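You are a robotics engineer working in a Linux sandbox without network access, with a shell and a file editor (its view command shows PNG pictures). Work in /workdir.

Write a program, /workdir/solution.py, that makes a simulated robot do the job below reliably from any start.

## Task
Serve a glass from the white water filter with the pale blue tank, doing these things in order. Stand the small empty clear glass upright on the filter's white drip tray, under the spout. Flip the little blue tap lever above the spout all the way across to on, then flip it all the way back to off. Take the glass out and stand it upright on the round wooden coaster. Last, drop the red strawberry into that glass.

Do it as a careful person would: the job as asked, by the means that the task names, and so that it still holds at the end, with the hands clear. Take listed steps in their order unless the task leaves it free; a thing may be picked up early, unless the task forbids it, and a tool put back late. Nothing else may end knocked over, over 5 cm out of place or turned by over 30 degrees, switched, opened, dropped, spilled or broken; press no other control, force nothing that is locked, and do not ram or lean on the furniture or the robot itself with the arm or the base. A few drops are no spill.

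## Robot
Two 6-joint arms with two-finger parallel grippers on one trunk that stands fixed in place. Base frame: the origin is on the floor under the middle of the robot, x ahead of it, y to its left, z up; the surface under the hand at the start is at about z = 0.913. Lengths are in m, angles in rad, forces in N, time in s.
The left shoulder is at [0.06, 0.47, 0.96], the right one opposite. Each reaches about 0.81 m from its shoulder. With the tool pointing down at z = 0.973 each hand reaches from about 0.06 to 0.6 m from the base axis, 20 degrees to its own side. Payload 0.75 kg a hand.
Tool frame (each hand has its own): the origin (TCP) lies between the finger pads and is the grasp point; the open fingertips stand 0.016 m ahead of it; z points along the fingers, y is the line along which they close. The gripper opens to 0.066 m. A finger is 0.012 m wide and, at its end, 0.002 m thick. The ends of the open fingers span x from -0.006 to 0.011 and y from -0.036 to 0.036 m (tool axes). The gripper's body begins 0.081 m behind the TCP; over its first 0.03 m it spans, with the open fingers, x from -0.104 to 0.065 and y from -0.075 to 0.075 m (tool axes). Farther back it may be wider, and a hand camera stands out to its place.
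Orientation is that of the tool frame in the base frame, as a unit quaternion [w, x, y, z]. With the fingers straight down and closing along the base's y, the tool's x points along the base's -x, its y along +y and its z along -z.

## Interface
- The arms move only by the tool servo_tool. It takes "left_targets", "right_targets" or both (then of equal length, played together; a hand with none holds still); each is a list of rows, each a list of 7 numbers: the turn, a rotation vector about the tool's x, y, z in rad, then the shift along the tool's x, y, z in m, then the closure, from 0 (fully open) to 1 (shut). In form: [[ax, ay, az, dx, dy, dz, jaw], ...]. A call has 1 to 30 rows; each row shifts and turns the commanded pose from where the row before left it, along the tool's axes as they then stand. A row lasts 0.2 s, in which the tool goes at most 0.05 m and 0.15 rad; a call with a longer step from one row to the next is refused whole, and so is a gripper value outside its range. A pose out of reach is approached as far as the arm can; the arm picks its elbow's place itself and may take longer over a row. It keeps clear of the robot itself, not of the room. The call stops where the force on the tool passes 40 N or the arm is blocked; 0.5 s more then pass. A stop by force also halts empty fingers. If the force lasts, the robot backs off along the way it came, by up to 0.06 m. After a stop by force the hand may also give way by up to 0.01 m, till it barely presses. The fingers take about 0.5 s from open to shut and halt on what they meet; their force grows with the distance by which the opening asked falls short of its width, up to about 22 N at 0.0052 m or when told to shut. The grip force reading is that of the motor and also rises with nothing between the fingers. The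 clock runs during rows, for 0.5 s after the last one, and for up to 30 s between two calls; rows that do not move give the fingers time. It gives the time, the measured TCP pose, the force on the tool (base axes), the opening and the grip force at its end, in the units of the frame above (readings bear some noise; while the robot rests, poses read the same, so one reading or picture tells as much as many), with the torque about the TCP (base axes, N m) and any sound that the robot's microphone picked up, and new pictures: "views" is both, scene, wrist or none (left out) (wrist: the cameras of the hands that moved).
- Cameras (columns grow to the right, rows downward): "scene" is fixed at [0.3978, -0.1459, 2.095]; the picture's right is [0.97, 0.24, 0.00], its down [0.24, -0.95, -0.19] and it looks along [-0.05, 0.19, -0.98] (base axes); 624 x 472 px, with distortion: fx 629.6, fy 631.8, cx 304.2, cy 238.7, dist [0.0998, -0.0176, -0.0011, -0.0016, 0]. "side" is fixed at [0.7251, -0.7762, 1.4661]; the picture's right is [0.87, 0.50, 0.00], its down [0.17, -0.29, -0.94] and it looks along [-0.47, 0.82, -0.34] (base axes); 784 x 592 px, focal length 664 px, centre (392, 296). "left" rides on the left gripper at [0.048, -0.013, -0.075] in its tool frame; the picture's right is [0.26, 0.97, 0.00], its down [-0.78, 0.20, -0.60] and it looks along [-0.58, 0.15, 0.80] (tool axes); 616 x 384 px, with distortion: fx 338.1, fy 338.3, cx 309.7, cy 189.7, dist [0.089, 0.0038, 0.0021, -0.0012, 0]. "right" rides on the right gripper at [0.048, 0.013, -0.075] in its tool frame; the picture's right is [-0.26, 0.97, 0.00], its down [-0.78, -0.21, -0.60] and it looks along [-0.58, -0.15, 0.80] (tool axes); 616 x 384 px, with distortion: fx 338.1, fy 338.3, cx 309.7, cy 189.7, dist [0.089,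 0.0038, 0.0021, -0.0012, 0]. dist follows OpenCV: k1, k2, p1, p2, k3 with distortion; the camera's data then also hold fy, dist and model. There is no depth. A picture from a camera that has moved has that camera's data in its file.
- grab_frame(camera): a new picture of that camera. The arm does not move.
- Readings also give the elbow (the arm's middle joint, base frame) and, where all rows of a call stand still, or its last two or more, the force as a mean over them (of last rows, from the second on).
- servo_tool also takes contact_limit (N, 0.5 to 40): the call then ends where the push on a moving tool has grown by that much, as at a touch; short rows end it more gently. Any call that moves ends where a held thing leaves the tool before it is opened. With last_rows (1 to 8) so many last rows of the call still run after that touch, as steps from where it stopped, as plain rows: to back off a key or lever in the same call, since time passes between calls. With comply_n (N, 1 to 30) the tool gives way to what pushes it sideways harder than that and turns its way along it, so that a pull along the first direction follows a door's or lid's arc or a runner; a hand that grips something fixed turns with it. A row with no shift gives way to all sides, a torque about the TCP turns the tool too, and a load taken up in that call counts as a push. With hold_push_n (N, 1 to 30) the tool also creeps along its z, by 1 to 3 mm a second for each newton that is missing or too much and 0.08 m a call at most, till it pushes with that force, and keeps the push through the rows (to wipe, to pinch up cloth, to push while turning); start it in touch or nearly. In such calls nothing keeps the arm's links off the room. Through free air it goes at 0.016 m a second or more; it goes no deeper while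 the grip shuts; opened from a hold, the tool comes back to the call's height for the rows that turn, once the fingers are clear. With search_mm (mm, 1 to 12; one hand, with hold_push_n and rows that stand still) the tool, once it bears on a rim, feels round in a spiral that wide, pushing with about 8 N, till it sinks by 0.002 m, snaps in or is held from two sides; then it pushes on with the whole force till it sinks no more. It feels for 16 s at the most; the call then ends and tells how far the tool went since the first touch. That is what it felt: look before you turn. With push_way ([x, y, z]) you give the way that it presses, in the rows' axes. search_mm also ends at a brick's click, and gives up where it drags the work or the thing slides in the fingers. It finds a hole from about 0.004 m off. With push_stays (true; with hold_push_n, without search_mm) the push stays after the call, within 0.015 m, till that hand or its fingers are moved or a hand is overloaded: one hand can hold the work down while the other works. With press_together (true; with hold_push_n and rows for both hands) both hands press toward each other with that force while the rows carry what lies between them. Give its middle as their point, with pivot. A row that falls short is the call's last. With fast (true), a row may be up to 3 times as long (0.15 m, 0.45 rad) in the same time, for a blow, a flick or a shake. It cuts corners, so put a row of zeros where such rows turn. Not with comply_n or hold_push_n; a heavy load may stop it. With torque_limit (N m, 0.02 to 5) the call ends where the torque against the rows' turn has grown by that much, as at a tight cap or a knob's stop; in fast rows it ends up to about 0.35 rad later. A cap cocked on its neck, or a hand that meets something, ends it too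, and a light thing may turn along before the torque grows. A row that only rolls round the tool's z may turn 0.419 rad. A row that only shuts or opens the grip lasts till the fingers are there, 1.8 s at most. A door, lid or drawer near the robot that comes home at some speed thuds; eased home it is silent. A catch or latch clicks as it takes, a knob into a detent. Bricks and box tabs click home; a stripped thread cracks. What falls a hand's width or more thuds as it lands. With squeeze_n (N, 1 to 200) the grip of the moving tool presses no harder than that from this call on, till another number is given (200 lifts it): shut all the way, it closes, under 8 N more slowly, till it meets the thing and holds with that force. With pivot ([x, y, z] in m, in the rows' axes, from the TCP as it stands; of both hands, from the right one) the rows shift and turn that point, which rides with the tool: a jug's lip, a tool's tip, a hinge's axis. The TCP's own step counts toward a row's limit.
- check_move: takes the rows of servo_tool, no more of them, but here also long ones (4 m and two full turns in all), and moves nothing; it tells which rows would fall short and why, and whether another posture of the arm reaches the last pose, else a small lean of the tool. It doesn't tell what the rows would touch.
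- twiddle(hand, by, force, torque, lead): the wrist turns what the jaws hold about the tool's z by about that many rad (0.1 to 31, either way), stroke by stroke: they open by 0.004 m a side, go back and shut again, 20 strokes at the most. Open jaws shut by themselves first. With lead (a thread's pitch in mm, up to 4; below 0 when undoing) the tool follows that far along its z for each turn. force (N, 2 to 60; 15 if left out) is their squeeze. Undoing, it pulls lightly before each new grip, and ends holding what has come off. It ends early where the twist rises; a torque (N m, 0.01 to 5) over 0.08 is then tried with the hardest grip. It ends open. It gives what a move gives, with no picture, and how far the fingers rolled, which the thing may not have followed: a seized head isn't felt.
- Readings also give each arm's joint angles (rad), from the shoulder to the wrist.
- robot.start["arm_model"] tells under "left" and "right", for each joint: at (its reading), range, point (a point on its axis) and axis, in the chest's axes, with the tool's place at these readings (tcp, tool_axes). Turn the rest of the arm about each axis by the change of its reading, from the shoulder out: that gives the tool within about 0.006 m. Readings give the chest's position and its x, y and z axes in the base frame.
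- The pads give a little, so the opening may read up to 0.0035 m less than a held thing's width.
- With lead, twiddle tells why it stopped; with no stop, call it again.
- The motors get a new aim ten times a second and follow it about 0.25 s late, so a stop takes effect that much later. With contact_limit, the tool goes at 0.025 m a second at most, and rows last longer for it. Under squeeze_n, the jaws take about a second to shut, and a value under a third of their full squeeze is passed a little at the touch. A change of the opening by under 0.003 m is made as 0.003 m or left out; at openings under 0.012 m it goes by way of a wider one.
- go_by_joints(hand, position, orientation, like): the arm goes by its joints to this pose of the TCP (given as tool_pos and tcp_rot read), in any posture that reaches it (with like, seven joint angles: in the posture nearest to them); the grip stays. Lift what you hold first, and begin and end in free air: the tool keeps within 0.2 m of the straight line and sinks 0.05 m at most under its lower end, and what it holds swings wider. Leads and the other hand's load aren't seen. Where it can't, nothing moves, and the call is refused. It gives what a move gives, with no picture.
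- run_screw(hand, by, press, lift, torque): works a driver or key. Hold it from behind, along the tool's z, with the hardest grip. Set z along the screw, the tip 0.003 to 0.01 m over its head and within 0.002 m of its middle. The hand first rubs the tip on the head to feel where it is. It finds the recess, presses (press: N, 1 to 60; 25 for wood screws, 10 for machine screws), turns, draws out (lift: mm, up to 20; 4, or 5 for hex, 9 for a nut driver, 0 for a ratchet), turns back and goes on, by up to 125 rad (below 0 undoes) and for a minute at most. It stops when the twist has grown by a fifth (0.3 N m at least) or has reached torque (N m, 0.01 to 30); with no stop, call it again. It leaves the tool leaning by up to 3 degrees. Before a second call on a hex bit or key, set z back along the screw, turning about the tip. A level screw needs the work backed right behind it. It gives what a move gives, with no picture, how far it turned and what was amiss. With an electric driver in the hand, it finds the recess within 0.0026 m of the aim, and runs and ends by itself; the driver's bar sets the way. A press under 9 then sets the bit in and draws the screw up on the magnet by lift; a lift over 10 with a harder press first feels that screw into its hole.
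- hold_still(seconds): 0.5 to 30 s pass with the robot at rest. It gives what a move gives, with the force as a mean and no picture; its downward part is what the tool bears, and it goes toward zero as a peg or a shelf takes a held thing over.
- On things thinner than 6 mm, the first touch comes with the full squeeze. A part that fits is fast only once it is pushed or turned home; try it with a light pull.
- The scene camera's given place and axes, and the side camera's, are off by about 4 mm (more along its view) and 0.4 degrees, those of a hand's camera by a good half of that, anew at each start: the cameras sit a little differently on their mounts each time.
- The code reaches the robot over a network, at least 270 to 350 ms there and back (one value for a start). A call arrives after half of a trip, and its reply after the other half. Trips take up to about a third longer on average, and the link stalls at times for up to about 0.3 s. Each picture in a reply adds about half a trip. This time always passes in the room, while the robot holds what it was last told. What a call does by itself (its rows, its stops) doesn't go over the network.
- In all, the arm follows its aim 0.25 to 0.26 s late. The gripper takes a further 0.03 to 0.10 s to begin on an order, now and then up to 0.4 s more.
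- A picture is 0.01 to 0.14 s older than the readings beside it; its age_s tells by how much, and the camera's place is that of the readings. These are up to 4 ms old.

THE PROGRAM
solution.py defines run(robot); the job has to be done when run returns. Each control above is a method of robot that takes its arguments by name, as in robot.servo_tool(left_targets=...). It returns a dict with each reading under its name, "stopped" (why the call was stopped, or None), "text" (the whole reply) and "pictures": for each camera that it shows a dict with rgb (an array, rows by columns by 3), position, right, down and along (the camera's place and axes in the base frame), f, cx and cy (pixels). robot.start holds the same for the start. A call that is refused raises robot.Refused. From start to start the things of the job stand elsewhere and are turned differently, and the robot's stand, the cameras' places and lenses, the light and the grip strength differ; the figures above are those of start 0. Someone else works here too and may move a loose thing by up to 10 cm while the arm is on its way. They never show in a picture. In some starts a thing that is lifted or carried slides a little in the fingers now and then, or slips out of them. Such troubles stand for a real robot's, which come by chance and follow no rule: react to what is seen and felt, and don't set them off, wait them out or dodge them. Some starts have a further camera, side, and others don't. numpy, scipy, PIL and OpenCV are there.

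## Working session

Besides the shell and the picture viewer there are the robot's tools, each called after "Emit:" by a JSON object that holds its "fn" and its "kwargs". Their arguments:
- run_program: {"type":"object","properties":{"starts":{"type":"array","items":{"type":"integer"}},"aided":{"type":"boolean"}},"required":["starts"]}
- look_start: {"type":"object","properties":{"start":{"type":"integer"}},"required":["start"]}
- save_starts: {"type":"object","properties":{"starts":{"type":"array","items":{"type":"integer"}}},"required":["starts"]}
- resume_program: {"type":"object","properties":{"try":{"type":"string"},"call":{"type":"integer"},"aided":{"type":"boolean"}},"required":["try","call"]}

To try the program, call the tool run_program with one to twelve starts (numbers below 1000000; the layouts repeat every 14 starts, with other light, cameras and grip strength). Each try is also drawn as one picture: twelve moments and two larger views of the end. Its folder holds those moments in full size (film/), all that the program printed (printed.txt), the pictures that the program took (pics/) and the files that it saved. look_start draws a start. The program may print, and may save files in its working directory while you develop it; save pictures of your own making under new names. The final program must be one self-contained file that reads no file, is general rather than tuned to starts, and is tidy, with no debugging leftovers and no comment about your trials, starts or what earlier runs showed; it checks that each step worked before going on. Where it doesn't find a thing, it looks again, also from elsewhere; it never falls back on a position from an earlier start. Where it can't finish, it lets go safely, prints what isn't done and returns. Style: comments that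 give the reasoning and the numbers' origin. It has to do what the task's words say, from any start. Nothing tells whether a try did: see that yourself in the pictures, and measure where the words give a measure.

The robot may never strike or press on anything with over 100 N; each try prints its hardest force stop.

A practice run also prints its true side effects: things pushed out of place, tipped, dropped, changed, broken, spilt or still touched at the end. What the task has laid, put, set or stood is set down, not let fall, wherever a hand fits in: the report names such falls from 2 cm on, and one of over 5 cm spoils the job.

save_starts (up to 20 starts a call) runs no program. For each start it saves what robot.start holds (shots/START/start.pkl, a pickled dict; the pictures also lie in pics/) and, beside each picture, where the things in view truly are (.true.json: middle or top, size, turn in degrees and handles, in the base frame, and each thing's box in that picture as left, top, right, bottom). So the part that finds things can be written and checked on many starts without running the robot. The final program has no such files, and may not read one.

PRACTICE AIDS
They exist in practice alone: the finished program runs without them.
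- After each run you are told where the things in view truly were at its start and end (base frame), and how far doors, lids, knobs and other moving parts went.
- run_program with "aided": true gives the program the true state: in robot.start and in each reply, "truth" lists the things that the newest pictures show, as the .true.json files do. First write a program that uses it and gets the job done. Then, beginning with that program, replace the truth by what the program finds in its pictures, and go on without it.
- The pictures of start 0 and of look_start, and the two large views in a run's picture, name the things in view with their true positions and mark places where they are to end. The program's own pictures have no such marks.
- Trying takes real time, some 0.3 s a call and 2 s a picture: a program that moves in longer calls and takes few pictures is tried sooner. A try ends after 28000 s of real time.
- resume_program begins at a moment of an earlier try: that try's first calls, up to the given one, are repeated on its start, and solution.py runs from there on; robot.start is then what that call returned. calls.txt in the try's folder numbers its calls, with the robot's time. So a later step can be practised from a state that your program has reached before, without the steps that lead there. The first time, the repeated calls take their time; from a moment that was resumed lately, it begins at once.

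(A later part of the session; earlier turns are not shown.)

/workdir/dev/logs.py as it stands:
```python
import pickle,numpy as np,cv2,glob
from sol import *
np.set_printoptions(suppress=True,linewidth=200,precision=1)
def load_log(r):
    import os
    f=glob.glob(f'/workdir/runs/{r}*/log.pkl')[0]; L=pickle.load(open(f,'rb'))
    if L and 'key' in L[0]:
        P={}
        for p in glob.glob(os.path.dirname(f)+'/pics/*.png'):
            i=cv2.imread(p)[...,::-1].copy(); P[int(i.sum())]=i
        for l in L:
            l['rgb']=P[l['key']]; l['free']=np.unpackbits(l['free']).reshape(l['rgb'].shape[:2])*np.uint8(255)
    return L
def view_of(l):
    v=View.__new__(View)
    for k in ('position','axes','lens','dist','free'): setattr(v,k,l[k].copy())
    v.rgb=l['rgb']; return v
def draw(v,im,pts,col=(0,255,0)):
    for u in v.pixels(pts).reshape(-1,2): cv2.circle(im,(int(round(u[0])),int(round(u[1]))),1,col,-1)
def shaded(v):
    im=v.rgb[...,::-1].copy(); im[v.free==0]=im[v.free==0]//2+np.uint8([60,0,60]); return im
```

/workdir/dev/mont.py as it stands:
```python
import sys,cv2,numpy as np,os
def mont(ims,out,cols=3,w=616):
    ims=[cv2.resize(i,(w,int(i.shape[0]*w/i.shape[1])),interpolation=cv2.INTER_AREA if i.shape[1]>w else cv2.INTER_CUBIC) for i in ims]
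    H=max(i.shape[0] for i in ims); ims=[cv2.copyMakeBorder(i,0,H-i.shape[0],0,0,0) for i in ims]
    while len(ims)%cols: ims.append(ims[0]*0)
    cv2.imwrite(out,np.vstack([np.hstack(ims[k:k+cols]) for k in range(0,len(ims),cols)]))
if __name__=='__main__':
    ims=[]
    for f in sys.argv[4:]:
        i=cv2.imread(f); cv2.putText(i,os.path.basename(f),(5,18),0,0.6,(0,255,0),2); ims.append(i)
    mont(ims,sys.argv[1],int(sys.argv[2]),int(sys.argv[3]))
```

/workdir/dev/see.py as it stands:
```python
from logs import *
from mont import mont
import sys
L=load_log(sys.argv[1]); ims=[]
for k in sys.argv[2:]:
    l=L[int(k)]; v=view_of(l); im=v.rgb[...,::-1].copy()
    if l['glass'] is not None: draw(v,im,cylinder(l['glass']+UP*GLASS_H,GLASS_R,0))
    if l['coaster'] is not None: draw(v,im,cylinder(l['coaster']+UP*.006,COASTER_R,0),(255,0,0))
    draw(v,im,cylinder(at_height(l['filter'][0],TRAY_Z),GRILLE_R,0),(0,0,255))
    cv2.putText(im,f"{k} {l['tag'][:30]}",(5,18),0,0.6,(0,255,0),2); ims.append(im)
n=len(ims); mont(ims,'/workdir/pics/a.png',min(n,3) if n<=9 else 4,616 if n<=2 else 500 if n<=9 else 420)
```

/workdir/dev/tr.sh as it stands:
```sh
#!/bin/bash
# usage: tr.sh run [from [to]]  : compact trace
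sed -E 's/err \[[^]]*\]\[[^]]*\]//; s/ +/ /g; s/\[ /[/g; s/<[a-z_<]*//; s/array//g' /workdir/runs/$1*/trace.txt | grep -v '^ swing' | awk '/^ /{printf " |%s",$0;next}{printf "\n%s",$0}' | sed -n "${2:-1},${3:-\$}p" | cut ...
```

Emit:
{"fn": "run_program", "kwargs": {"starts": [112,113,114,115,116,117,118,119,20,21,22,23], "aided": true}}

```text
start 112: the program ran to its end; ended at 204 s after 104 calls; force stops 0; side effects: none; picture: runs/023_start112/film.png
truly, at the start (base frame, m): juice glass middle [0.467, 0.016, 0.956], turned -62.0 degrees; water filter stand top [0.5, 0.2, 0.929], turned -90.0 degrees; water filter tap middle [0.524, 0.2, 1.094], turned to -0.0 degrees (shut 0.0, open 38.0); coaster middle [0.311, -0.142, 0.916], turned -33.0 degrees; strawberry middle [0.302, 0.034, 0.93], turned -139.0 degrees; lemon half middle [0.4, -0.55, 0.931], turned -90.0 degrees; orange half middle [0.4, -0.65, 0.931], turned -90.0 degrees; batter jug middle [0.59, 0.494, 0.973], turned -120.0 degrees; orange half middle [0.4, -0.75, 0.931], turned -90.0 degrees; grounds cup middle [0.62, -0.4, 0.938], turned -90.0 degrees; teaspoon middle [0.608, -0.52, 0.918], turned -82.0 degrees; filter tank middle [0.633, 0.2, 1.158], turned -90.0 degrees; water pitcher middle [0.614, -0.237, 0.998], turned -110.0 degrees; mug middle [0.579, -0.743, 0.961], turned -130.0 degrees; coffee bean jar middle [0.67, -0.61, 0.973], turned -90.0 degrees
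truly, at the end (base frame, m): juice glass middle [0.311, -0.141, 0.962], turned -50.0 degrees; water filter stand top [0.499, 0.2, 0.929], turned -90.0 degrees; water filter tap middle [0.523, 0.2, 1.094], turned to 0.2 degrees (shut 0.0, open 38.0); coaster middle [0.311, -0.142, 0.916], turned -33.0 degrees; strawberry middle [0.31, -0.142, 0.945], turned -140.0 degrees; lemon half middle [0.4, -0.55, 0.931], turned -90.0 degrees; orange half middle [0.4, -0.65, 0.931], turned -90.0 degrees; batter jug middle [0.59, 0.494, 0.973], turned -120.0 degrees; orange half middle [0.4, -0.75, 0.931], turned -90.0 degrees; grounds cup middle [0.62, -0.4, 0.938], turned -90.0 degrees; teaspoon middle [0.608, -0.52, 0.918], turned -82.0 degrees; water pitcher middle [0.614, -0.237, 0.998], turned -110.0 degrees; filter tank middle [0.633, 0.2, 1.158], turned -90.0 degrees; mug middle [0.579, -0.743, 0.961], turned -130.0 degrees; coffee bean jar middle [0.67, -0.61, 0.973], turned -90.0 degrees; water filter middle [0.569, 0.2, 0.998], turned -90.0 degrees
truly, parts that move: water filter tap turns from 0 (shut) to 38 (open) degrees: -0 at the start, -0 to 37.9 on the way, 0.2 at the end; waffle iron switch turns from 0 (shut) to 38 (open) degrees: 0 at the start, 0 to 0 on the way, 0 at the end; waffle iron lid turns from 0 (shut) to 100 (open) degrees: -0 at the start, -0 to -0 on the way, -0 at the end
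Done.

start 113: the program ran to its end; ended at 203 s after 106 calls; force stops 0; side effects: none; picture: runs/023_start113/film.png
truly, at the start (base frame, m): juice glass middle [0.529, 0.116, 0.956], turned -54.0 degrees; water filter stand top [0.5, 0.3, 0.929], turned -90.0 degrees; water filter tap middle [0.524, 0.3, 1.094], turned to -0.0 degrees (shut 0.0, open 38.0); coaster middle [0.415, -0.057, 0.916], turned -24.0 degrees; strawberry middle [0.326, 0.101, 0.93], turned -105.0 degrees; lemon half middle [0.4, -0.45, 0.931], turned -90.0 degrees; orange half middle [0.4, -0.55, 0.931], turned -90.0 degrees; orange half middle [0.4, -0.65, 0.931], turned -90.0 degrees; filter tank middle [0.633, 0.3, 1.158], turned -90.0 degrees; batter jug middle [0.59, 0.594, 0.973], turned -120.0 degrees; mug middle [0.579, -0.643, 0.961], turned -130.0 degrees; teaspoon middle [0.608, -0.42, 0.918], turned -82.0 degrees; water filter middle [0.57, 0.3, 0.998], turned -90.0 degrees; coffee bean jar middle [0.67, -0.51, 0.973], turned -90.0 degrees; grounds cup middle [0.62, -0.3, 0.938], turned -90.0 degrees; waffle iron switch middle [0.684, 0.489, 0.935], turned to 0.0 degrees (shut 0.0, open 38.0)
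truly, at the end (base frame, m): juice glass middle [0.414, -0.058, 0.962], turned -86.0 degrees; water filter stand top [0.5, 0.3, 0.929], turned -90.0 degrees; water filter tap middle [0.524, 0.3, 1.094], turned to 0.1 degrees (shut 0.0, open 38.0); coaster middle [0.415, -0.057, 0.916], turned -24.0 degrees; strawberry middle [0.42, -0.057, 0.945], turned -137.0 degrees; lemon half middle [0.4, -0.45, 0.931], turned -90.0 degrees; orange half middle [0.4, -0.55, 0.931], turned -90.0 degrees; orange half middle [0.4, -0.65, 0.931], turned -90.0 degrees; filter tank middle [0.633, 0.3, 1.158], turned -90.0 degrees; batter jug middle [0.59, 0.594, 0.973], turned -120.0 degrees; mug middle [0.579, -0.643, 0.961], turned -130.0 degrees; water filter middle [0.57, 0.3, 0.998], turned -90.0 degrees; teaspoon middle [0.608, -0.42, 0.918], turned -82.0 degrees; coffee bean jar middle [0.67, -0.51, 0.973], turned -90.0 degrees; grounds cup middle [0.62, -0.3, 0.938], turned -90.0 degrees; waffle iron switch middle [0.684, 0.489, 0.935], turned to 0.0 degrees (shut 0.0, open 38.0)
truly, parts that move: water filter tap turns from 0 (shut) to 38 (open) degrees: -0 at the start, -0 to 37.9 on the way, 0.1 at the end; waffle iron switch turns from 0 (shut) to 38 (open) degrees: 0 at the start, 0 to 0 on the way, 0 at the end; waffle iron lid turns from 0 (shut) to 100 (open) degrees: -0 at the start, -0 to -0 on the way, -0 at the end
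Done.

start 114: the program ran to its end; ended at 287 s after 145 calls; force stops 0; side effects: none; picture: runs/023_start114/film.png
truly, at the start (base frame, m): juice glass middle [0.502, -0.153, 0.956], turned 76.0 degrees; water filter stand top [0.5, 0.1, 0.929], turned -90.0 degrees; water filter tap middle [0.524, 0.1, 1.094], turned to -0.0 degrees (shut 0.0, open 38.0); coaster middle [0.396, -0.343, 0.916], turned -67.0 degrees; strawberry middle [0.368, -0.121, 0.93], turned 172.0 degrees; lemon half middle [0.4, -0.65, 0.931], turned -90.0 degrees; batter jug middle [0.59, 0.394, 0.973], turned -120.0 degrees; orange half middle [0.4, -0.75, 0.931], turned -90.0 degrees; water pitcher middle [0.614, -0.337, 0.998], turned -110.0 degrees; grounds cup middle [0.62, -0.5, 0.938], turned -90.0 degrees; teaspoon middle [0.608, -0.62, 0.918], turned -82.0 degrees
truly, at the end (base frame, m): juice glass middle [0.395, -0.345, 0.962], turned 55.0 degrees; water filter stand top [0.5, 0.099, 0.929], turned -90.0 degrees; water filter tap middle [0.524, 0.099, 1.094], turned to 0.0 degrees (shut 0.0, open 38.0); coaster middle [0.396, -0.343, 0.916], turned -67.0 degrees; strawberry middle [0.401, -0.342, 0.945], turned 167.0 degrees; lemon half middle [0.4, -0.65, 0.931], turned -90.0 degrees; batter jug middle [0.59, 0.394, 0.973], turned -120.0 degrees; orange half middle [0.4, -0.75, 0.931], turned -90.0 degrees; water pitcher middle [0.614, -0.337, 0.998], turned -110.0 degrees; grounds cup middle [0.62, -0.5, 0.938], turned -90.0 degrees; teaspoon middle [0.608, -0.62, 0.918], turned -82.0 degrees
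truly, parts that move: water filter tap turns from 0 (shut) to 38 (open) degrees: -0 at the start, -0 to 37.9 on the way, 0 at the end; soda maker head slides from 0 (shut) to 83 (open) mm: 0 at the start, 0 to 0 on the way, 0 at the end; soda maker button slides from 0 (shut) to 4 (open) mm: -0 at the start, -0 to -0 on the way, -0 at the end; waffle iron switch turns from 0 (shut) to 38 (open) degrees: 0 at the start, 0 to 0 on the way, 0 at the end; waffle iron lid turns from 0 (shut) to 100 (open) degrees: -0 at the start, -0 to -0 on the way, -0 at the end
Done.

start 115: the program ran to its end; ended at 217 s after 112 calls; force stops 0; side effects: none; picture: runs/023_start115/film.png
truly, at the start (base frame, m): juice glass middle [0.415, -0.088, 0.956], turned -178.0 degrees; water filter stand top [0.5, 0.1, 0.929], turned -90.0 degrees; water filter tap middle [0.524, 0.1, 1.094], turned to -0.0 degrees (shut 0.0, open 38.0); coaster middle [0.557, -0.163, 0.916], turned -122.0 degrees; strawberry middle [0.314, -0.121, 0.93], turned -164.0 degrees; lemon half middle [0.4, -0.65, 0.931], turned -90.0 degrees; batter jug middle [0.59, 0.394, 0.973], turned -120.0 degrees; orange half middle [0.4, -0.75, 0.931], turned -90.0 degrees; water pitcher middle [0.614, -0.337, 0.998], turned -110.0 degrees; grounds cup middle [0.62, -0.5, 0.938], turned -90.0 degrees; teaspoon middle [0.608, -0.62, 0.918], turned -82.0 degrees
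truly, at the end (base frame, m): juice glass middle [0.555, -0.166, 0.962], turned -174.0 degrees; water filter stand top [0.5, 0.1, 0.929], turned -90.0 degrees; water filter tap middle [0.524, 0.1, 1.094], turned to -0.0 degrees (shut 0.0, open 38.0); coaster middle [0.557, -0.163, 0.916], turned -122.0 degrees; strawberry middle [0.553, -0.166, 0.945], turned -163.0 degrees; lemon half middle [0.4, -0.65, 0.931], turned -90.0 degrees; batter jug middle [0.59, 0.394, 0.973], turned -120.0 degrees; orange half middle [0.4, -0.75, 0.931], turned -90.0 degrees; water pitcher middle [0.614, -0.337, 0.998], turned -110.0 degrees; grounds cup middle [0.62, -0.5, 0.938], turned -90.0 degrees; teaspoon middle [0.608, -0.62, 0.918], turned -82.0 degrees
truly, parts that move: water filter tap turns from 0 (shut) to 38 (open) degrees: -0 at the start, -0 to 38 on the way, -0 at the end; waffle iron switch turns from 0 (shut) to 38 (open) degrees: 0 at the start, 0 to 0 on the way, 0 at the end; waffle iron lid turns from 0 (shut) to 100 (open) degrees: -0 at the start, -0 to -0 on the way, -0 at the end; soda maker head slides from 0 (shut) to 83 (open) mm: 0 at the start, 0 to 0 on the way, 0 at the end
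Trying to stand the glass on the coaster: stopped in row 4 (right hand): the held thing left the tool; the commanded pose is now the measured one.
Done.

start 116: the program ran to its end; ended at 250 s after 124 calls; force stops 0; side effects: none; picture: runs/023_start116/film.png
truly, at the start (base frame, m): juice glass middle [0.546, -0.117, 0.956], turned -53.0 degrees; water filter stand top [0.5, 0.1, 0.929], turned -90.0 degrees; water filter tap middle [0.524, 0.1, 1.094], turned to -0.0 degrees (shut 0.0, open 38.0); coaster middle [0.306, -0.222, 0.916], turned 159.0 degrees; strawberry middle [0.313, -0.126, 0.93], turned -143.0 degrees; lemon half middle [0.4, -0.65, 0.931], turned -90.0 degrees; batter jug middle [0.59, 0.394, 0.973], turned -120.0 degrees; orange half middle [0.4, -0.75, 0.931], turned -90.0 degrees; water pitcher middle [0.614, -0.337, 0.998], turned -110.0 degrees; grounds cup middle [0.62, -0.5, 0.938], turned -90.0 degrees; teaspoon middle [0.608, -0.62, 0.918], turned -82.0 degrees
truly, at the end (base frame, m): juice glass middle [0.308, -0.225, 0.962], turned 7.0 degrees; water filter stand top [0.5, 0.099, 0.929], turned -90.0 degrees; water filter tap middle [0.524, 0.099, 1.094], turned to 0.2 degrees (shut 0.0, open 38.0); coaster middle [0.306, -0.222, 0.916], turned 159.0 degrees; strawberry middle [0.313, -0.23, 0.945], turned -141.0 degrees; lemon half middle [0.4, -0.65, 0.931], turned -90.0 degrees; batter jug middle [0.59, 0.394, 0.973], turned -120.0 degrees; orange half middle [0.4, -0.75, 0.931], turned -90.0 degrees; water pitcher middle [0.614, -0.337, 0.998], turned -110.0 degrees; grounds cup middle [0.62, -0.5, 0.938], turned -90.0 degrees; teaspoon middle [0.608, -0.62, 0.918], turned -82.0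 degrees
truly, parts that move: water filter tap turns from 0 (shut) to 38 (open) degrees: -0 at the start, -0 to 37.9 on the way, 0.2 at the end; soda maker head slides from 0 (shut) to 83 (open) mm: 0 at the start, 0 to 0 on the way, 0 at the end; waffle iron switch turns from 0 (shut) to 38 (open) degrees: 0 at the start, 0 to 0 on the way, 0 at the end; waffle iron lid turns from 0 (shut) to 100 (open) degrees: -0 at the start, -0 to -0 on the way, -0 at the end; citrus press lever turns from -75 (shut) to 0 (open) degrees: -75 at the start, -75 to -75 on the way, -75 at the end
Done.

start 117: the program ran to its end; ended at 252 s after 122 calls; force stops 0; side effects: none; picture: runs/023_start117/film.png
truly, at the start (base frame, m): juice glass middle [0.495, -0.065, 0.956], turned -174.0 degrees; water filter stand top [0.5, 0.2, 0.929], turned -90.0 degrees; water filter tap middle [0.524, 0.2, 1.094], turned to -0.0 degrees (shut 0.0, open 38.0); coaster middle [0.388, -0.194, 0.916], turned -56.0 degrees; strawberry middle [0.363, 0.002, 0.93], turned -127.0 degrees; lemon half middle [0.4, -0.55, 0.931], turned -90.0 degrees; orange half middle [0.4, -0.65, 0.931], turned -90.0 degrees; batter jug middle [0.59, 0.494, 0.973], turned -120.0 degrees; orange half middle [0.4, -0.75, 0.931], turned -90.0 degrees; grounds cup middle [0.62, -0.4, 0.938], turned -90.0 degrees; teaspoon middle [0.608, -0.52, 0.918], turned -82.0 degrees; filter tank middle [0.633, 0.2, 1.158], turned -90.0 degrees; water pitcher middle [0.614, -0.237, 0.998], turned -110.0 degrees; mug middle [0.579, -0.743, 0.961], turned -130.0 degrees; coffee bean jar middle [0.67, -0.61, 0.973], turned -90.0 degrees; water filter middle [0.57, 0.2, 0.998], turned -90.0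 degrees
truly, at the end (base frame, m): juice glass middle [0.387, -0.196, 0.962], turned -171.0 degrees; water filter stand top [0.499, 0.2, 0.929], turned -90.0 degrees; water filter tap middle [0.523, 0.2, 1.094], turned to -0.0 degrees (shut 0.0, open 38.0); coaster middle [0.388, -0.194, 0.916], turned -56.0 degrees; strawberry middle [0.386, -0.198, 0.945], turned -125.0 degrees; lemon half middle [0.4, -0.55, 0.931], turned -90.0 degrees; orange half middle [0.4, -0.65, 0.931], turned -90.0 degrees; batter jug middle [0.59, 0.494, 0.973], turned -120.0 degrees; orange half middle [0.4, -0.75, 0.931], turned -90.0 degrees; grounds cup middle [0.62, -0.4, 0.938], turned -90.0 degrees; teaspoon middle [0.608, -0.52, 0.918], turned -82.0 degrees; filter tank middle [0.632, 0.2, 1.158], turned -90.0 degrees; water pitcher middle [0.614, -0.237, 0.998], turned -110.0 degrees; mug middle [0.579, -0.743, 0.961], turned -130.0 degrees; coffee bean jar middle [0.67, -0.61, 0.973], turned -90.0 degrees; water filter middle [0.569, 0.2, 0.998], turned -90.0 degrees
truly, parts that move: water filter tap turns from 0 (shut) to 38 (open) degrees: -0 at the start, -0 to 37.9 on the way, -0 at the end; waffle iron switch turns from 0 (shut) to 38 (open) degrees: 0 at the start, 0 to 0 on the way, 0 at the end; soda maker head slides from 0 (shut) to 83 (open) mm: 0 at the start, 0 to 0 on the way, 0 at the end; waffle iron lid turns from 0 (shut) to 100 (open) degrees: -0 at the start, -0 to -0 on the way, -0 at the end
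Done.

start 118: the program ran to its end; ended at 287 s after 140 calls; force stops 0; side effects: none; picture: runs/023_start118/film.png
truly, at the start (base frame, m): juice glass middle [0.465, -0.135, 0.956], turned 67.0 degrees; water filter stand top [0.5, 0.1, 0.929], turned -90.0 degrees; water filter tap middle [0.524, 0.1, 1.094], turned to -0.0 degrees (shut 0.0, open 38.0); coaster middle [0.349, -0.299, 0.916], turned -11.0 degrees; strawberry middle [0.389, -0.009, 0.93], turned 115.0 degrees; lemon half middle [0.4, -0.65, 0.931], turned -90.0 degrees; batter jug middle [0.59, 0.394, 0.973], turned -120.0 degrees; orange half middle [0.4, -0.75, 0.931], turned -90.0 degrees; water pitcher middle [0.614, -0.337, 0.998], turned -110.0 degrees; grounds cup middle [0.62, -0.5, 0.938], turned -90.0 degrees; teaspoon middle [0.608, -0.62, 0.918], turned -82.0 degrees
truly, at the end (base frame, m): juice glass middle [0.35, -0.299, 0.962], turned 57.0 degrees; water filter stand top [0.5, 0.1, 0.929], turned -90.0 degrees; water filter tap middle [0.524, 0.1, 1.094], turned to 0.1 degrees (shut 0.0, open 38.0); coaster middle [0.349, -0.299, 0.916], turned -12.0 degrees; strawberry middle [0.354, -0.305, 0.944], turned 92.0 degrees; lemon half middle [0.4, -0.65, 0.931], turned -90.0 degrees; batter jug middle [0.59, 0.394, 0.973], turned -120.0 degrees; orange half middle [0.4, -0.75, 0.931], turned -90.0 degrees; water pitcher middle [0.614, -0.337, 0.998], turned -110.0 degrees; grounds cup middle [0.62, -0.5, 0.938], turned -90.0 degrees; teaspoon middle [0.608, -0.62, 0.918], turned -82.0 degrees
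truly, parts that move: water filter tap turns from 0 (shut) to 38 (open) degrees: -0 at the start, -0 to 37.8 on the way, 0.1 at the end; waffle iron switch turns from 0 (shut) to 38 (open) degrees: 0 at the start, 0 to 0 on the way, 0 at the end; waffle iron lid turns from 0 (shut) to 100 (open) degrees: -0 at the start, -0 to -0 on the way, -0 at the end; citrus press lever turns from -75 (shut) to 0 (open) degrees: -75 at the start, -75 to -75 on the way, -75 at the end
Done.

start 119: the program ran to its end; ended at 208 s after 106 calls; force stops 0; side effects: none; picture: runs/023_start119/film.png
truly, at the start (base frame, m): juice glass middle [0.583, 0.149, 0.956], turned 49.0 degrees; water filter stand top [0.5, 0.3, 0.929], turned -90.0 degrees; water filter tap middle [0.524, 0.3, 1.094], turned to -0.0 degrees (shut 0.0, open 38.0); coaster middle [0.385, -0.112, 0.916], turned 146.0 degrees; strawberry middle [0.357, 0.132, 0.93], turned 130.0 degrees; lemon half middle [0.4, -0.45, 0.931], turned -90.0 degrees; orange half middle [0.4, -0.55, 0.931], turned -90.0 degrees; orange half middle [0.4, -0.65, 0.931], turned -90.0 degrees; filter tank middle [0.633, 0.3, 1.158], turned -90.0 degrees; batter jug middle [0.59, 0.594, 0.973], turned -120.0 degrees; mug middle [0.579, -0.643, 0.961], turned -130.0 degrees; water filter middle [0.57, 0.3, 0.998], turned -90.0 degrees; teaspoon middle [0.608, -0.42, 0.918], turned -82.0 degrees; coffee bean jar middle [0.67, -0.51, 0.973], turned -90.0 degrees; grounds cup middle [0.62, -0.3, 0.938], turned -90.0 degrees; waffle iron switch middle [0.684, 0.489, 0.935], turned to 0.0 degrees (shut 0.0, open 38.0)
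truly, at the end (base frame, m): juice glass middle [0.387, -0.111, 0.962], turned -10.0 degrees; water filter stand top [0.5, 0.3, 0.929], turned -90.0 degrees; water filter tap middle [0.524, 0.3, 1.094], turned to 0.1 degrees (shut 0.0, open 38.0); coaster middle [0.385, -0.112, 0.916], turned 146.0 degrees; strawberry middle [0.386, -0.115, 0.945], turned 132.0 degrees; lemon half middle [0.4, -0.45, 0.931], turned -90.0 degrees; orange half middle [0.4, -0.55, 0.931], turned -90.0 degrees; orange half middle [0.4, -0.65, 0.931], turned -90.0 degrees; filter tank middle [0.633, 0.3, 1.158], turned -90.0 degrees; batter jug middle [0.59, 0.594, 0.973], turned -120.0 degrees; mug middle [0.579, -0.643, 0.961], turned -130.0 degrees; teaspoon middle [0.608, -0.42, 0.918], turned -82.0 degrees; water filter middle [0.57, 0.3, 0.998], turned -90.0 degrees; coffee bean jar middle [0.67, -0.51, 0.973], turned -90.0 degrees; grounds cup middle [0.62, -0.3, 0.938], turned -90.0 degrees; waffle iron switch middle [0.684, 0.489, 0.935], turned to 0.0 degrees (shut 0.0, open 38.0)
truly, parts that move: water filter tap turns from 0 (shut) to 38 (open) degrees: -0 at the start, -0 to 37.9 on the way, 0.1 at the end; waffle iron switch turns from 0 (shut) to 38 (open) degrees: 0 at the start, 0 to 0 on the way, 0 at the end; soda maker head slides from 0 (shut) to 83 (open) mm: 0 at the start, 0 to 0 on the way, 0 at the end; waffle iron lid turns from 0 (shut) to 100 (open) degrees: -0 at the start, -0 to -0 on the way, -0 at the end
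Done.

start 20: the program ran to its end; ended at 382 s after 189 calls; force stops 0; side effects: coaster was pushed out of place; picture: runs/023_start20/film.png
truly, at the start (base frame, m): juice glass middle [0.465, -0.135, 0.956], turned 67.0 degrees; water filter stand top [0.5, 0.1, 0.929], turned -90.0 degrees; water filter tap middle [0.524, 0.1, 1.094], turned to -0.0 degrees (shut 0.0, open 38.0); coaster middle [0.349, -0.299, 0.916], turned -11.0 degrees; strawberry middle [0.389, -0.009, 0.93], turned 115.0 degrees; lemon half middle [0.4, -0.65, 0.931], turned -90.0 degrees; batter jug middle [0.59, 0.394, 0.973], turned -120.0 degrees; orange half middle [0.4, -0.75, 0.931], turned -90.0 degrees; water pitcher middle [0.614, -0.337, 0.998], turned -110.0 degrees; grounds cup middle [0.62, -0.5, 0.938], turned -90.0 degrees; teaspoon middle [0.608, -0.62, 0.918], turned -82.0 degrees
truly, at the end (base frame, m): juice glass middle [0.271, -0.442, 0.962], turned 31.0 degrees; water filter stand top [0.499, 0.1, 0.929], turned -90.0 degrees; water filter tap middle [0.523, 0.1, 1.094], turned to 0.1 degrees (shut 0.0, open 38.0); coaster middle [0.272, -0.443, 0.916], turned -23.0 degrees; strawberry middle [0.267, -0.445, 0.945], turned 105.0 degrees; lemon half middle [0.4, -0.65, 0.931], turned -90.0 degrees; batter jug middle [0.59, 0.394, 0.973], turned -120.0 degrees; orange half middle [0.4, -0.75, 0.931], turned -90.0 degrees; water pitcher middle [0.614, -0.337, 0.998], turned -110.0 degrees; grounds cup middle [0.62, -0.5, 0.938], turned -90.0 degrees; teaspoon middle [0.608, -0.62, 0.918], turned -82.0 degrees
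truly, parts that move: water filter tap turns from 0 (shut) to 38 (open) degrees: -0 at the start, -0 to 37.9 on the way, 0.1 at the end; waffle iron switch turns from 0 (shut) to 38 (open) degrees: 0 at the start, 0 to 0 on the way, 0 at the end; waffle iron lid turns from 0 (shut) to 100 (open) degrees: -0 at the start, -0 to -0 on the way, -0 at the end; citrus press lever turns from -75 (shut) to 0 (open) degrees: -75 at the start, -75 to -75 on the way, -75 at the end
Trying to stand the glass on the coaster: the place for the glass keeps moving.
Done.

start 21: the program ran to its end; ended at 214 s after 105 calls; force stops 0; side effects: none; picture: runs/023_start21/film.png
truly, at the start (base frame, m): juice glass middle [0.583, 0.149, 0.956], turned 49.0 degrees; water filter stand top [0.5, 0.3, 0.929], turned -90.0 degrees; water filter tap middle [0.524, 0.3, 1.094], turned to -0.0 degrees (shut 0.0, open 38.0); coaster middle [0.385, -0.112, 0.916], turned 146.0 degrees; strawberry middle [0.357, 0.132, 0.93], turned 130.0 degrees; lemon half middle [0.4, -0.45, 0.931], turned -90.0 degrees; orange half middle [0.4, -0.55, 0.931], turned -90.0 degrees; orange half middle [0.4, -0.65, 0.931], turned -90.0 degrees; filter tank middle [0.633, 0.3, 1.158], turned -90.0 degrees; batter jug middle [0.59, 0.594, 0.973], turned -120.0 degrees; mug middle [0.579, -0.643, 0.961], turned -130.0 degrees; water filter middle [0.57, 0.3, 0.998], turned -90.0 degrees; teaspoon middle [0.608, -0.42, 0.918], turned -82.0 degrees; coffee bean jar middle [0.67, -0.51, 0.973], turned -90.0 degrees; grounds cup middle [0.62, -0.3, 0.938], turned -90.0 degrees; waffle iron switch middle [0.684, 0.489, 0.935], turned to 0.0 degrees (shut 0.0, open 38.0)
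truly, at the end (base frame, m): juice glass middle [0.389, -0.111, 0.962], turned -8.0 degrees; water filter stand top [0.5, 0.3, 0.929], turned -90.0 degrees; water filter tap middle [0.524, 0.3, 1.094], turned to -0.0 degrees (shut 0.0, open 38.0); coaster middle [0.385, -0.112, 0.916], turned 146.0 degrees; strawberry middle [0.389, -0.114, 0.945], turned 130.0 degrees; lemon half middle [0.4, -0.45, 0.931], turned -90.0 degrees; orange half middle [0.4, -0.55, 0.931], turned -90.0 degrees; orange half middle [0.4, -0.65, 0.931], turned -90.0 degrees; filter tank middle [0.633, 0.3, 1.158], turned -90.0 degrees; batter jug middle [0.59, 0.594, 0.973], turned -120.0 degrees; mug middle [0.579, -0.643, 0.961], turned -130.0 degrees; teaspoon middle [0.608, -0.42, 0.918], turned -82.0 degrees; water filter middle [0.57, 0.3, 0.998], turned -90.0 degrees; coffee bean jar middle [0.67, -0.51, 0.973], turned -90.0 degrees; grounds cup middle [0.62, -0.3, 0.938], turned -90.0 degrees; waffle iron switch middle [0.684, 0.489, 0.935], turned to 0.0 degrees (shut 0.0, open 38.0)
truly, parts that move: water filter tap turns from 0 (shut) to 38 (open) degrees: -0 at the start, -0 to 37.9 on the way, -0 at the end; waffle iron switch turns from 0 (shut) to 38 (open) degrees: 0 at the start, 0 to 0 on the way, 0 at the end; soda maker head slides from 0 (shut) to 83 (open) mm: 0 at the start, 0 to 0 on the way, 0 at the end; soda maker button slides from 0 (shut) to 4 (open) mm: -0 at the start, -0 to -0 on the way, -0 at the end; waffle iron lid turns from 0 (shut) to 100 (open) degrees: -0 at the start, -0 to -0 on the way, -0 at the end
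Done.

start 22: the program ran to its end; ended at 193 s after 100 calls; force stops 0; side effects: none; picture: runs/023_start22/film.png
truly, at the start (base frame, m): juice glass middle [0.449, -0.009, 0.956], turned 134.0 degrees; water filter stand top [0.5, 0.15, 0.929], turned -90.0 degrees; water filter tap middle [0.524, 0.15, 1.094], turned to -0.0 degrees (shut 0.0, open 38.0); coaster middle [0.327, -0.17, 0.916], turned 110.0 degrees; strawberry middle [0.323, -0.05, 0.93], turned 75.0 degrees; lemon half middle [0.4, -0.6, 0.931], turned -90.0 degrees; orange half middle [0.4, -0.7, 0.931], turned -90.0 degrees; batter jug middle [0.59, 0.444, 0.973], turned -120.0 degrees; grounds cup middle [0.62, -0.45, 0.938], turned -90.0 degrees; teaspoon middle [0.608, -0.57, 0.918], turned -82.0 degrees; water pitcher middle [0.614, -0.287, 0.998], turned -110.0 degrees; orange half middle [0.4, -0.8, 0.931], turned -90.0 degrees
truly, at the end (base frame, m): juice glass middle [0.327, -0.169, 0.962], turned 104.0 degrees; water filter stand top [0.5, 0.15, 0.929], turned -90.0 degrees; water filter tap middle [0.524, 0.15, 1.094], turned to -0.0 degrees (shut 0.0, open 38.0); coaster middle [0.327, -0.17, 0.916], turned 110.0 degrees; strawberry middle [0.334, -0.173, 0.945], turned 72.0 degrees; lemon half middle [0.4, -0.6, 0.931], turned -90.0 degrees; orange half middle [0.4, -0.7, 0.931], turned -90.0 degrees; batter jug middle [0.59, 0.444, 0.973], turned -120.0 degrees; grounds cup middle [0.62, -0.45, 0.938], turned -90.0 degrees; teaspoon middle [0.608, -0.57, 0.918], turned -82.0 degrees; water pitcher middle [0.614, -0.287, 0.998], turned -110.0 degrees; orange half middle [0.4, -0.8, 0.931], turned -90.0 degrees
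truly, parts that move: water filter tap turns from 0 (shut) to 38 (open) degrees: -0 at the start, -0 to 37.9 on the way, -0 at the end; waffle iron switch turns from 0 (shut) to 38 (open) degrees: 0 at the start, 0 to 0 on the way, 0 at the end; waffle iron lid turns from 0 (shut) to 100 (open) degrees: -0 at the start, -0 to -0 on the way, -0 at the end
Done.

start 23: the program ran to its end; ended at 256 s after 124 calls; force stops 0; side effects: none; picture: runs/023_start23/film.png
truly, at the start (base frame, m): juice glass middle [0.577, -0.1, 0.956], turned -78.0 degrees; water filter stand top [0.5, 0.15, 0.929], turned -90.0 degrees; water filter tap middle [0.524, 0.15, 1.094], turned to -0.0 degrees (shut 0.0, open 38.0); coaster middle [0.352, -0.098, 0.916], turned -176.0 degrees; strawberry middle [0.321, 0.045, 0.93], turned -172.0 degrees; lemon half middle [0.4, -0.6, 0.931], turned -90.0 degrees; orange half middle [0.4, -0.7, 0.931], turned -90.0 degrees; batter jug middle [0.59, 0.444, 0.973], turned -120.0 degrees; grounds cup middle [0.62, -0.45, 0.938], turned -90.0 degrees; teaspoon middle [0.608, -0.57, 0.918], turned -82.0 degrees; water pitcher middle [0.614, -0.287, 0.998], turned -110.0 degrees; orange half middle [0.4, -0.8, 0.931], turned -90.0 degrees
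truly, at the end (base frame, m): juice glass middle [0.354, -0.1, 0.962], turned -69.0 degrees; water filter stand top [0.5, 0.15, 0.929], turned -90.0 degrees; water filter tap middle [0.524, 0.15, 1.094], turned to 0.1 degrees (shut 0.0, open 38.0); coaster middle [0.352, -0.098, 0.916], turned -176.0 degrees; strawberry middle [0.353, -0.099, 0.945], turned -172.0 degrees; lemon half middle [0.4, -0.6, 0.931], turned -90.0 degrees; orange half middle [0.4, -0.7, 0.931], turned -90.0 degrees; batter jug middle [0.59, 0.444, 0.973], turned -120.0 degrees; grounds cup middle [0.62, -0.45, 0.938], turned -90.0 degrees; teaspoon middle [0.608, -0.57, 0.918], turned -82.0 degrees; water pitcher middle [0.614, -0.287, 0.998], turned -110.0 degrees; orange half middle [0.4, -0.8, 0.931], turned -90.0 degrees
truly, parts that move: water filter tap turns from 0 (shut) to 38 (open) degrees: -0 at the start, -0 to 37.9 on the way, 0.1 at the end; soda maker head slides from 0 (shut) to 83 (open) mm: 0 at the start, 0 to 0 on the way, 0 at the end; soda maker button slides from 0 (shut) to 4 (open) mm: -0 at the start, -0 to -0 on the way, -0 at the end; waffle iron switch turns from 0 (shut) to 38 (open) degrees: 0 at the start, 0 to 0 on the way, 0 at the end; waffle iron lid turns from 0 (shut) to 100 (open) degrees: -0 at the start, -0 to -0 on the way, -0 at the end; citrus press lever turns from -75 (shut) to 0 (open) degrees: -75 at the start, -75 to -75 on the way, -75 at the end
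Done.
```

```bash
cd /workdir; W=220 dev/tr.sh 023_start20 | grep -n '' | sed -n '56,105p'
```

```text
56:#48 close_in l t159 p [497 91 992] miss [0.5 -0.3 0.2] 0.3 F4 w66.0/0  | glass [0.5 -0.3] [(0.87, 1), (0.37, 18)]
57:#49 pick l t161 p [498 91 992] F9 w53.0/32  | hold 0.92 [2.9 0.2 -63.6] foot [501.5 90.9 928.8]
58:CARRY [365. -140. 913.] -40
59:#50 go_with_load l t163 p [496 92 999] miss [-2.4 1.8 -8.3] 1.0 F10 w53.0/32  | hold 0.93 [4.8 -1. -64.2] foot [500.2 92.3 934.6]
60:#51 go_with_load l t165 p [491 52 1008] miss [0.5 -1. 0.2] 1.3 F22 w53.0/33  | hold 0.79 [3.6 1.4 -63.5] foot [494.2 52.5 944.3]
61:#52 go_with_load l t167 p [487 12 1008] miss [1. -0.8 0.8] 0.4 F22 w53.0/33  | hold 0.7 [3.4 0.3 -63.5] foot [489.6 11.8 944.3]
62:#53 go_with_load l t170 p [479 -24 1009] miss [-0.7 -0.5 2.4] 0.2 F24 w53.0/32  | hold 0.61 [3.3 -0.3 -63.5] foot [482.1 -25.6 945.9]
63:#54 go_with_load l t172 p [450 -53 1002] miss [1.7 0.8 -5.1] 0.6 F24 w53.0/32  | hold 0.55 [4.6 0.3 -64.3] foot [454.2 -54.7 937.6]
64:#55 go_with_load l t174 p [415 -85 1006] miss [-0.7 -0.8 -1.4] 0.3 F22 w53.0/33  | hold 0.6 [3.2 -0.6 -63.7] foot [418.2 -87. 942.7]
65:#56 go_with_load l t177 p [386 -116 1008] miss [-0.1 -1.6 0.7] 0.2 F8 w53.0/32  | hold 0.69 [3.7 -0.2 -63.7] foot [388.9 -118.6 944.2]
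66:#57 go_with_load l t179 p [362 -137 1006] miss [-0.6 0.4 -1. ] 0.4 F23 w53.0/32  | hold 0.67 [2.7 -0. -63.3] foot [363.6 -139.2 942.9]
67:#58 go_with_load l t182 p [362 -139 981] miss [-0.7 -1.2 -0.7] 0.1 F4 w53.0/33  | hold 0.67 [3.1 -0.5 -63.7] foot [364.3 -141.8 916.9]
68:#59 go_with_load l t183 p [364 -139 976] miss [0.7 -1.3 3.1] 0.6 F13 w53.0/33  | hold 0.6 [2.6 -0.3 -63.3] foot [365.8 -141.3 912.6]
69:#60 set_down l t188 p [304 -89 1052] miss [-0.8 -0.7 0.4] 0.3 F23 w66.0/0  | glass [1.2 1.8] [(0.77, 2), (0.26, 54)]
70:PICK glass right 35 -20 [366.9 -139.5 913. ]
71:#61 come_near r t199 p [285 -114 1070] F18 w66.0/0  | glass [-0.4 -0.7] [(0.78, 1), (0.31, 53)]
72:#62 close_in r t202 p [305 -119 1050] miss [-0.1 -0.8 1.6] 0.4 F9 w66.0/0  | glass [-0. 0.2] [(0.76, 0), (0.29, 49)]
73:#63 close_in r t204 p [322 -124 1031] miss [0.6 -0.7 2.9] 0.8 F9 w66.0/0  | glass [-0.3 0. ] [(0.74, 0), (0.31, 13)]
74:#64 close_in r t207 p [336 -129 1011] miss [0.8 -0.5 0.9] 0.6 F8 w66.0/0  | glass [-0.6 0.6] [(0.71, 1), (0.29, 56)]
75:#65 close_in r t209 p [345 -132 998] miss [0.5 -0.1 0.2] 0.3 F8 w66.0/0  | glass [-0.2 -0.1] [(0.69, 0), (0.28, 93)]
76:#66 close_in r t211 p [354 -135 987] miss [-0.2 0.6 1.2] 0.1 F8 w66.0/0  | glass [-0.1 0.4] [(0.76, 0), (0.22, 31)]
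77:#67 close_in r t214 p [361 -138 977] miss [-0.8 0.1 1.2] 0.2 F7 w66.0/0  | glass [-0.1 0.1] [(0.69, 0), (0.2, 17)]
78:#68 pick r t216 p [362 -138 975] F7 w52.0/32  | hold 0.71 [4.8 0.4 -63.6] foot [366.5 -139.7 911.8]
79:CARRY [350. -304. 919.] -20
80:#69 go_with_load r t218 p [361 -138 1004] miss [-0.5 0.3 -3.4] 0.9 F12 w52.0/32  | hold 0.72 [6.2 0.1 -63.6] foot [366.4 -140. 940.1] | coaster None [0.36, 0.37]
81:#70 go_with_load r t222 p [357 -186 1007] miss [1.2 -1. -0.5] 0.7 F12 w53.0/33  | hold 0.42 [6.2 0.1 -63.6] foot [363.3 -187. 943.1] | coaster None [0.41, 0.43]
82:#71 go_with_load r t224 p [350 -231 1007] miss [-1.5 1. -0.4] 0.2 F15 w53.0/33  | hold 0.4 [6.2 0.1 -63.6] foot [355.7 -232.4 943.1] | coaster [2.6 1.8] [0.6, 0.61]
83:#72 go_with_load r t226 p [347 -268 1008] miss [-0.4 -0.8 1. ] 1.0 F15 w53.0/33  | hold 0.38 [6.2 0.1 -63.6] foot [352.2 -269. 944.4] | coaster None [0.4, 0.41]
84:#73 go_with_load r t228 p [343 -302 1008] miss [-1.4 -0.1 1.4] 0.5 F15 w53.0/33  | hold 0.37 [6.2 0.1 -63.6] foot [348.5 -303.6 944.9] | coaster [-26.8 -66.5] [0.49, 0.49]
85:#74 go_with_load r t230 p [341 -303 1008] miss [-1.2 -1.7 -0.6] 0.7 F4 w53.0/33  | hold 0.38 [6.2 0.1 -63.6] foot [346.9 -305.9 944.2] | coaster [-2. -2.7] [0.49, 0.5]
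86:#75 go_with_load r t232 p [331 -334 1007] miss [0.1 -0.3 -0.9] 0.5 F13 w53.0/33  | hold 0.39 [6.2 0.1 -63.6] foot [337.8 -336.5 943.3] | coaster [-13.3 -25.9] [0.57, 0.59]
87:#76 go_with_load r t234 p [331 -335 1007] miss [-0.7 -0.9 -0. ] 0.3 F12 w53.0/32  | hold 0.4 [6.2 0.1 -63.6] foot [337.3 -337.4 943.3] | coaster [-0.5 -0.5] [0.57, 0.59]
88:#77 go_with_load r t236 p [317 -364 1007] miss [-1.6 0.6 -0.3] 0.4 F13 w53.0/33  | hold 0.44 [6.2 0.1 -63.6] foot [322.7 -365.9 943.1] | coaster [-16.2 -26.7] [0.59, 0.61]
89:#78 go_with_load r t239 p [316 -365 1007] miss [-0.4 -1.1 0.1] 0.3 F13 w53.0/33  | hold 0.45 [6.2 0.1 -63.6] foot [322.1 -366.6 943.2] | coaster [-0.5 -0.5] [0.58, 0.61]
90:#79 go_with_load r t241 p [345 -333 1007] miss [-0.5 -2.2 0. ] 0.3 F13 w53.0/33  | hold 0.38 [6.2 0.1 -63.6] foot [350.5 -335.2 943.3] | coaster None [0.07, 0.07]
91:#80 go_with_load r t244 p [334 -352 1007] miss [1.2 1.2 -0.4] 0.4 F14 w53.0/32  | hold 0.45 [6.2 0.1 -63.6] foot [340.2 -353.4 942.9] | coaster None [0.32, 0.33]
92:#81 go_with_load r t246 p [307 -392 1007] miss [-0.5 0.6 -0.4] 0.5 F14 w53.0/33  | hold 0.47 [11.4 1.1 -83.2] foot [317.8 -394.2 923.4] | coaster [-18.5 -19.2] [0.6, 0.63]
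93:TROUBLE the place for the glass keeps moving
94:CARRY [435. -210. 913.] -20
95:#82 go_with_load r t248 p [305 -392 1026] miss [-1.7 -1. -1. ] 0.8 F13 w53.0/32  | hold 0.47 [11.4 1.1 -82.6] foot [315.2 -394.5 943. ]
96:#83 go_with_load r t251 p [328 -351 1028] miss [0.2 -0.7 1.6] 0.5 F13 w53.0/33  | hold 0.49 [16.3 0.9 -90.4] foot [344.5 -355.9 937.4]
97:#84 go_with_load r t253 p [350 -312 1034] miss [0.5 -1.5 0.2] 0.3 F14 w53.0/33  | hold 0.64 [21. 0.6 -94.2] foot [369.6 -317.8 939.9]
98:#85 go_with_load r t256 p [372 -269 1038] miss [1.4 1. -0. ] 0.6 F15 w52.9/32  | hold 0.65 [22.2 0.3 -96.2] foot [392.1 -276. 941.3]
99:#86 go_with_load r t258 p [395 -232 1038] miss [0.4 -0.2 -1.8] 0.6 F16 w52.9/32  | hold 0.63 [22.3 1.2 -97.6] foot [415.8 -238.6 940.2]
100:#87 go_with_load r t260 p [413 -203 1040] miss [-0.4 0.6 -1.3] 0.5 F18 w52.9/32  | hold 0.58 [22.1 -0. -96.4] foot [433.4 -210.1 943.3]
101:#88 go_with_load r t263 p [415 -204 1012] miss [0.6 -1.2 -2.7] 0.3 F5 w52.9/32  | hold 0.64 [22.1 1.4 -99.4] foot [436. -210.4 912.3]
102:#89 go_with_load r t265 p [415 -204 1010] miss [1. 0.3 1.2] 0.6 F11 w52.9/32  | hold 0.66 [21.5 1.4 -99.2] foot [436. -210.3 910.6]
103:#90 go_with_load r t267 p [415 -203 1010] miss [0.7 0.6 5.3] 0.9 F13 w52.9/32  | hold 0.64 [21.2 1.5 -99.2] foot [436.2 -210.1 910.6]
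104:#91 set_down r t273 p [349 -179 1091] miss [-0.2 1.1 -3. ] 0.9 F9 w66.0/0  | glass [-8.3 6.1] [(0.73, 10), (0.31, 27)]
105:PICK glass right 45 -40 [427.9 -204. 913. ]
```

```bash
cd /workdir; W=220 dev/tr.sh 023_start115 | grep -B8 -A8 TROUBLE
```

```text
#32 close_in r t109 p [500 93 992] miss [0.1 0.1 -0.2] 0.4 F24 w65.9/0  | glass [0.7 -0. ] [(0.68, 1), (0.37, 13)]
#33 pick r t111 p [502 93 991] F11 w53.1/28  | hold 0.75 [4.7 -0.8 -62.4] foot [506. 95.6 928.4]
CARRY [558. -166. 919.] 0
#34 go_with_load r t113 p [503 93 995] miss [0.7 -0.2 -11.2] 0.8 F12 w53.1/28  | hold 0.81 [5.7 -0.1 -62.7] foot [506.4 95.9 931.9] | coaster None [0.07, 0.0]
#35 go_with_load r t116 p [487 60 1001] miss [-0.3 2.1 -5.4] 0.4 F27 w53.1/28  | hold 0.76 [4.4 -0.7 -62.3] foot [490.9 62. 938.5] | coaster None [0.0, 0.0]
#36 go_with_load r t118 p [480 23 1006] miss [-2. -0.4 0.1] 0.5 F26 w52.1/26  | hold 0.72 [2.8 0.4 -62.3] foot [482.2 23.8 943.6] | coaster None [0.2, 0.18]
#37 go_with_load r t120 p [500 -20 1004] miss [0.6 -0.5 -1.4] 0.3 F24 w52.1/25  | hold 0.74 [2. -0.6 -61.9] foot [502. -19.5 942.5] | coaster None [0.2, 0.2]
#38 go_with_load r t122 p [515 -60 1005] miss [-0.5 -0. -0.3] 0.2 F23 w52.1/24  | hold 0.73 [2.7 -0.4 -62.3] foot [518.1 -59.9 942.8] | coaster None [0.21, 0.22]
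TROUBLE stopped in row 4 (right hand): the held thing left the tool; the commanded pose is now the measured one
#39 recover r t129 p [451 -114 1091] miss [2.9 -0.6 9.1] 1.4 F17 w65.9/0  | glass [17.5 -34.9] [(0.66, 39), (0.39, 92)]
PICK glass right 35 -10 [535.5 -94.8 913. ]
#40 come_near r t133 p [445 -82 1069] F23 w65.9/0  | glass [0.4 -0.1] [(0.72, 0), (0.32, 53)]
#41 close_in r t136 p [472 -82 1050] miss [-0.1 1.5 1.4] 0.1 F22 w65.9/0  | glass [-0.3 0.2] [(0.72, 0), (0.3, 50)]
#42 close_in r t139 p [488 -86 1028] miss [-0.4 0.5 0.2] 0.2 F8 w65.9/0  | glass [0.4 0.1] [(0.72, 0), (0.41, 45)]
#43 close_in r t141 p [502 -89 1010] miss [-1.1 -0.3 -0.9] 0.3 F5 w65.9/0  | glass [-0.1 -0.3] [(0.7, 0), (0.41, 45)]
#44 close_in r t143 p [517 -91 1000] miss [2.5 -0.1 2.1] 0.6 F22 w65.9/0  | glass [0.1 0.2] [(0.71, 0), (0.27, 40)]
#45 close_in r t146 p [525 -91 992] miss [0.9 1.6 5.9] 1.0 F11 w65.9/0  | glass [0.1 -0.1] [(0.68, 0), (0.25, 33)]
```

```bash
cd /workdir/dev; python3 see.py 023_start20 69 70 73 81 85 89; python3 - <<'E'
from logs import *
L=load_log('023_start20')
for k in list(range(67,75))+list(range(80,93)):
    l=L[k]; t=[t for t in l['truth'] if t['name']=='juice glass']
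    print(k,l['pose'][1]*1e3,[{a:b for a,b in x.items() if a not in('name','box','size')} for x in t])
E
```

```text
67 [ 360.9 -137.7  977.2] [{'centre': [0.365, -0.136, 0.956], 'yaw': 56.0, 'tilt': 0, 'foot_top_z': [0.913, 0.998]}]
68 [ 361.7 -138.   975.3] [{'centre': [0.365, -0.136, 0.956], 'yaw': 56.0, 'tilt': 0, 'foot_top_z': [0.913, 0.999]}]
69 [ 361.4 -138.2 1003.7] [{'centre': [0.364, -0.136, 0.984], 'yaw': 56.0, 'tilt': 1, 'foot_top_z': [0.941, 1.027]}]
70 [ 357.1 -185.5 1006.6] [{'centre': [0.375, -0.186, 0.957], 'yaw': 48.0, 'tilt': 3, 'foot_top_z': [0.912, 1.001]}]
71 [ 349.7 -230.5 1006.7] [{'centre': [0.368, -0.231, 0.957], 'yaw': 48.0, 'tilt': 3, 'foot_top_z': [0.912, 1.001]}]
72 [ 347.3 -267.6 1008.1] [{'centre': [0.365, -0.267, 0.957], 'yaw': 47.0, 'tilt': 3, 'foot_top_z': [0.913, 1.002]}]
73 [ 342.7 -302.  1008.5] [{'centre': [0.361, -0.301, 0.957], 'yaw': 47.0, 'tilt': 2, 'foot_top_z': [0.913, 1.001]}]
74 [ 341.4 -303.2 1007.8] [{'centre': [0.36, -0.303, 0.956], 'yaw': 47.0, 'tilt': 2, 'foot_top_z': [0.913, 1.0]}]
80 [ 334.2 -351.7 1006.5] [{'centre': [0.353, -0.352, 0.957], 'yaw': 47.0, 'tilt': 3, 'foot_top_z': [0.912, 1.001]}]
81 [ 306.7 -392.1 1006.6] [{'centre': [0.325, -0.392, 0.957], 'yaw': 48.0, 'tilt': 3, 'foot_top_z': [0.912, 1.001]}]
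82 [ 305.  -392.4 1025.7] [{'centre': [0.323, -0.391, 0.976], 'yaw': 48.0, 'tilt': 3, 'foot_top_z': [0.931, 1.02]}]
83 [ 328.3 -350.9 1027.7] [{'centre': [0.348, -0.35, 0.978], 'yaw': 47.0, 'tilt': 2, 'foot_top_z': [0.934, 1.022]}]
84 [ 349.6 -311.7 1034.1] [{'centre': [0.369, -0.311, 0.984], 'yaw': 48.0, 'tilt': 3, 'foot_top_z': [0.94, 1.028]}]
85 [ 371.8 -269.2 1037.7] [{'centre': [0.387, -0.267, 0.985], 'yaw': 48.0, 'tilt': 6, 'foot_top_z': [0.94, 1.031]}]
86 [ 395.2 -231.6 1037.9] [{'centre': [0.41, -0.23, 0.985], 'yaw': 48.0, 'tilt': 6, 'foot_top_z': [0.94, 1.03]}]
87 [ 413.2 -203.  1039.8] [{'centre': [0.428, -0.201, 0.987], 'yaw': 48.0, 'tilt': 6, 'foot_top_z': [0.941, 1.033]}]
88 [ 414.9 -203.7 1011.7] [{'centre': [0.43, -0.203, 0.959], 'yaw': 47.0, 'tilt': 6, 'foot_top_z': [0.914, 1.005]}]
89 [ 414.8 -203.5 1009.6] [{'centre': [0.43, -0.203, 0.958], 'yaw': 48.0, 'tilt': 5, 'foot_top_z': [0.912, 1.003]}]
90 [ 414.9 -203.4 1009.5] [{'centre': [0.43, -0.203, 0.958], 'yaw': 48.0, 'tilt': 5, 'foot_top_z': [0.912, 1.003]}]
91 [ 349.4 -179.4 1091.2] [{'centre': [0.427, -0.199, 0.956], 'yaw': 43.0, 'tilt': 0, 'foot_top_z': [0.913, 0.998]}]
92 [ 371.4 -157.8 1082.1] [{'centre': [0.427, -0.199, 0.956], 'yaw': 43.0, 'tilt': 0, 'foot_top_z': [0.913, 0.998]}]
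```

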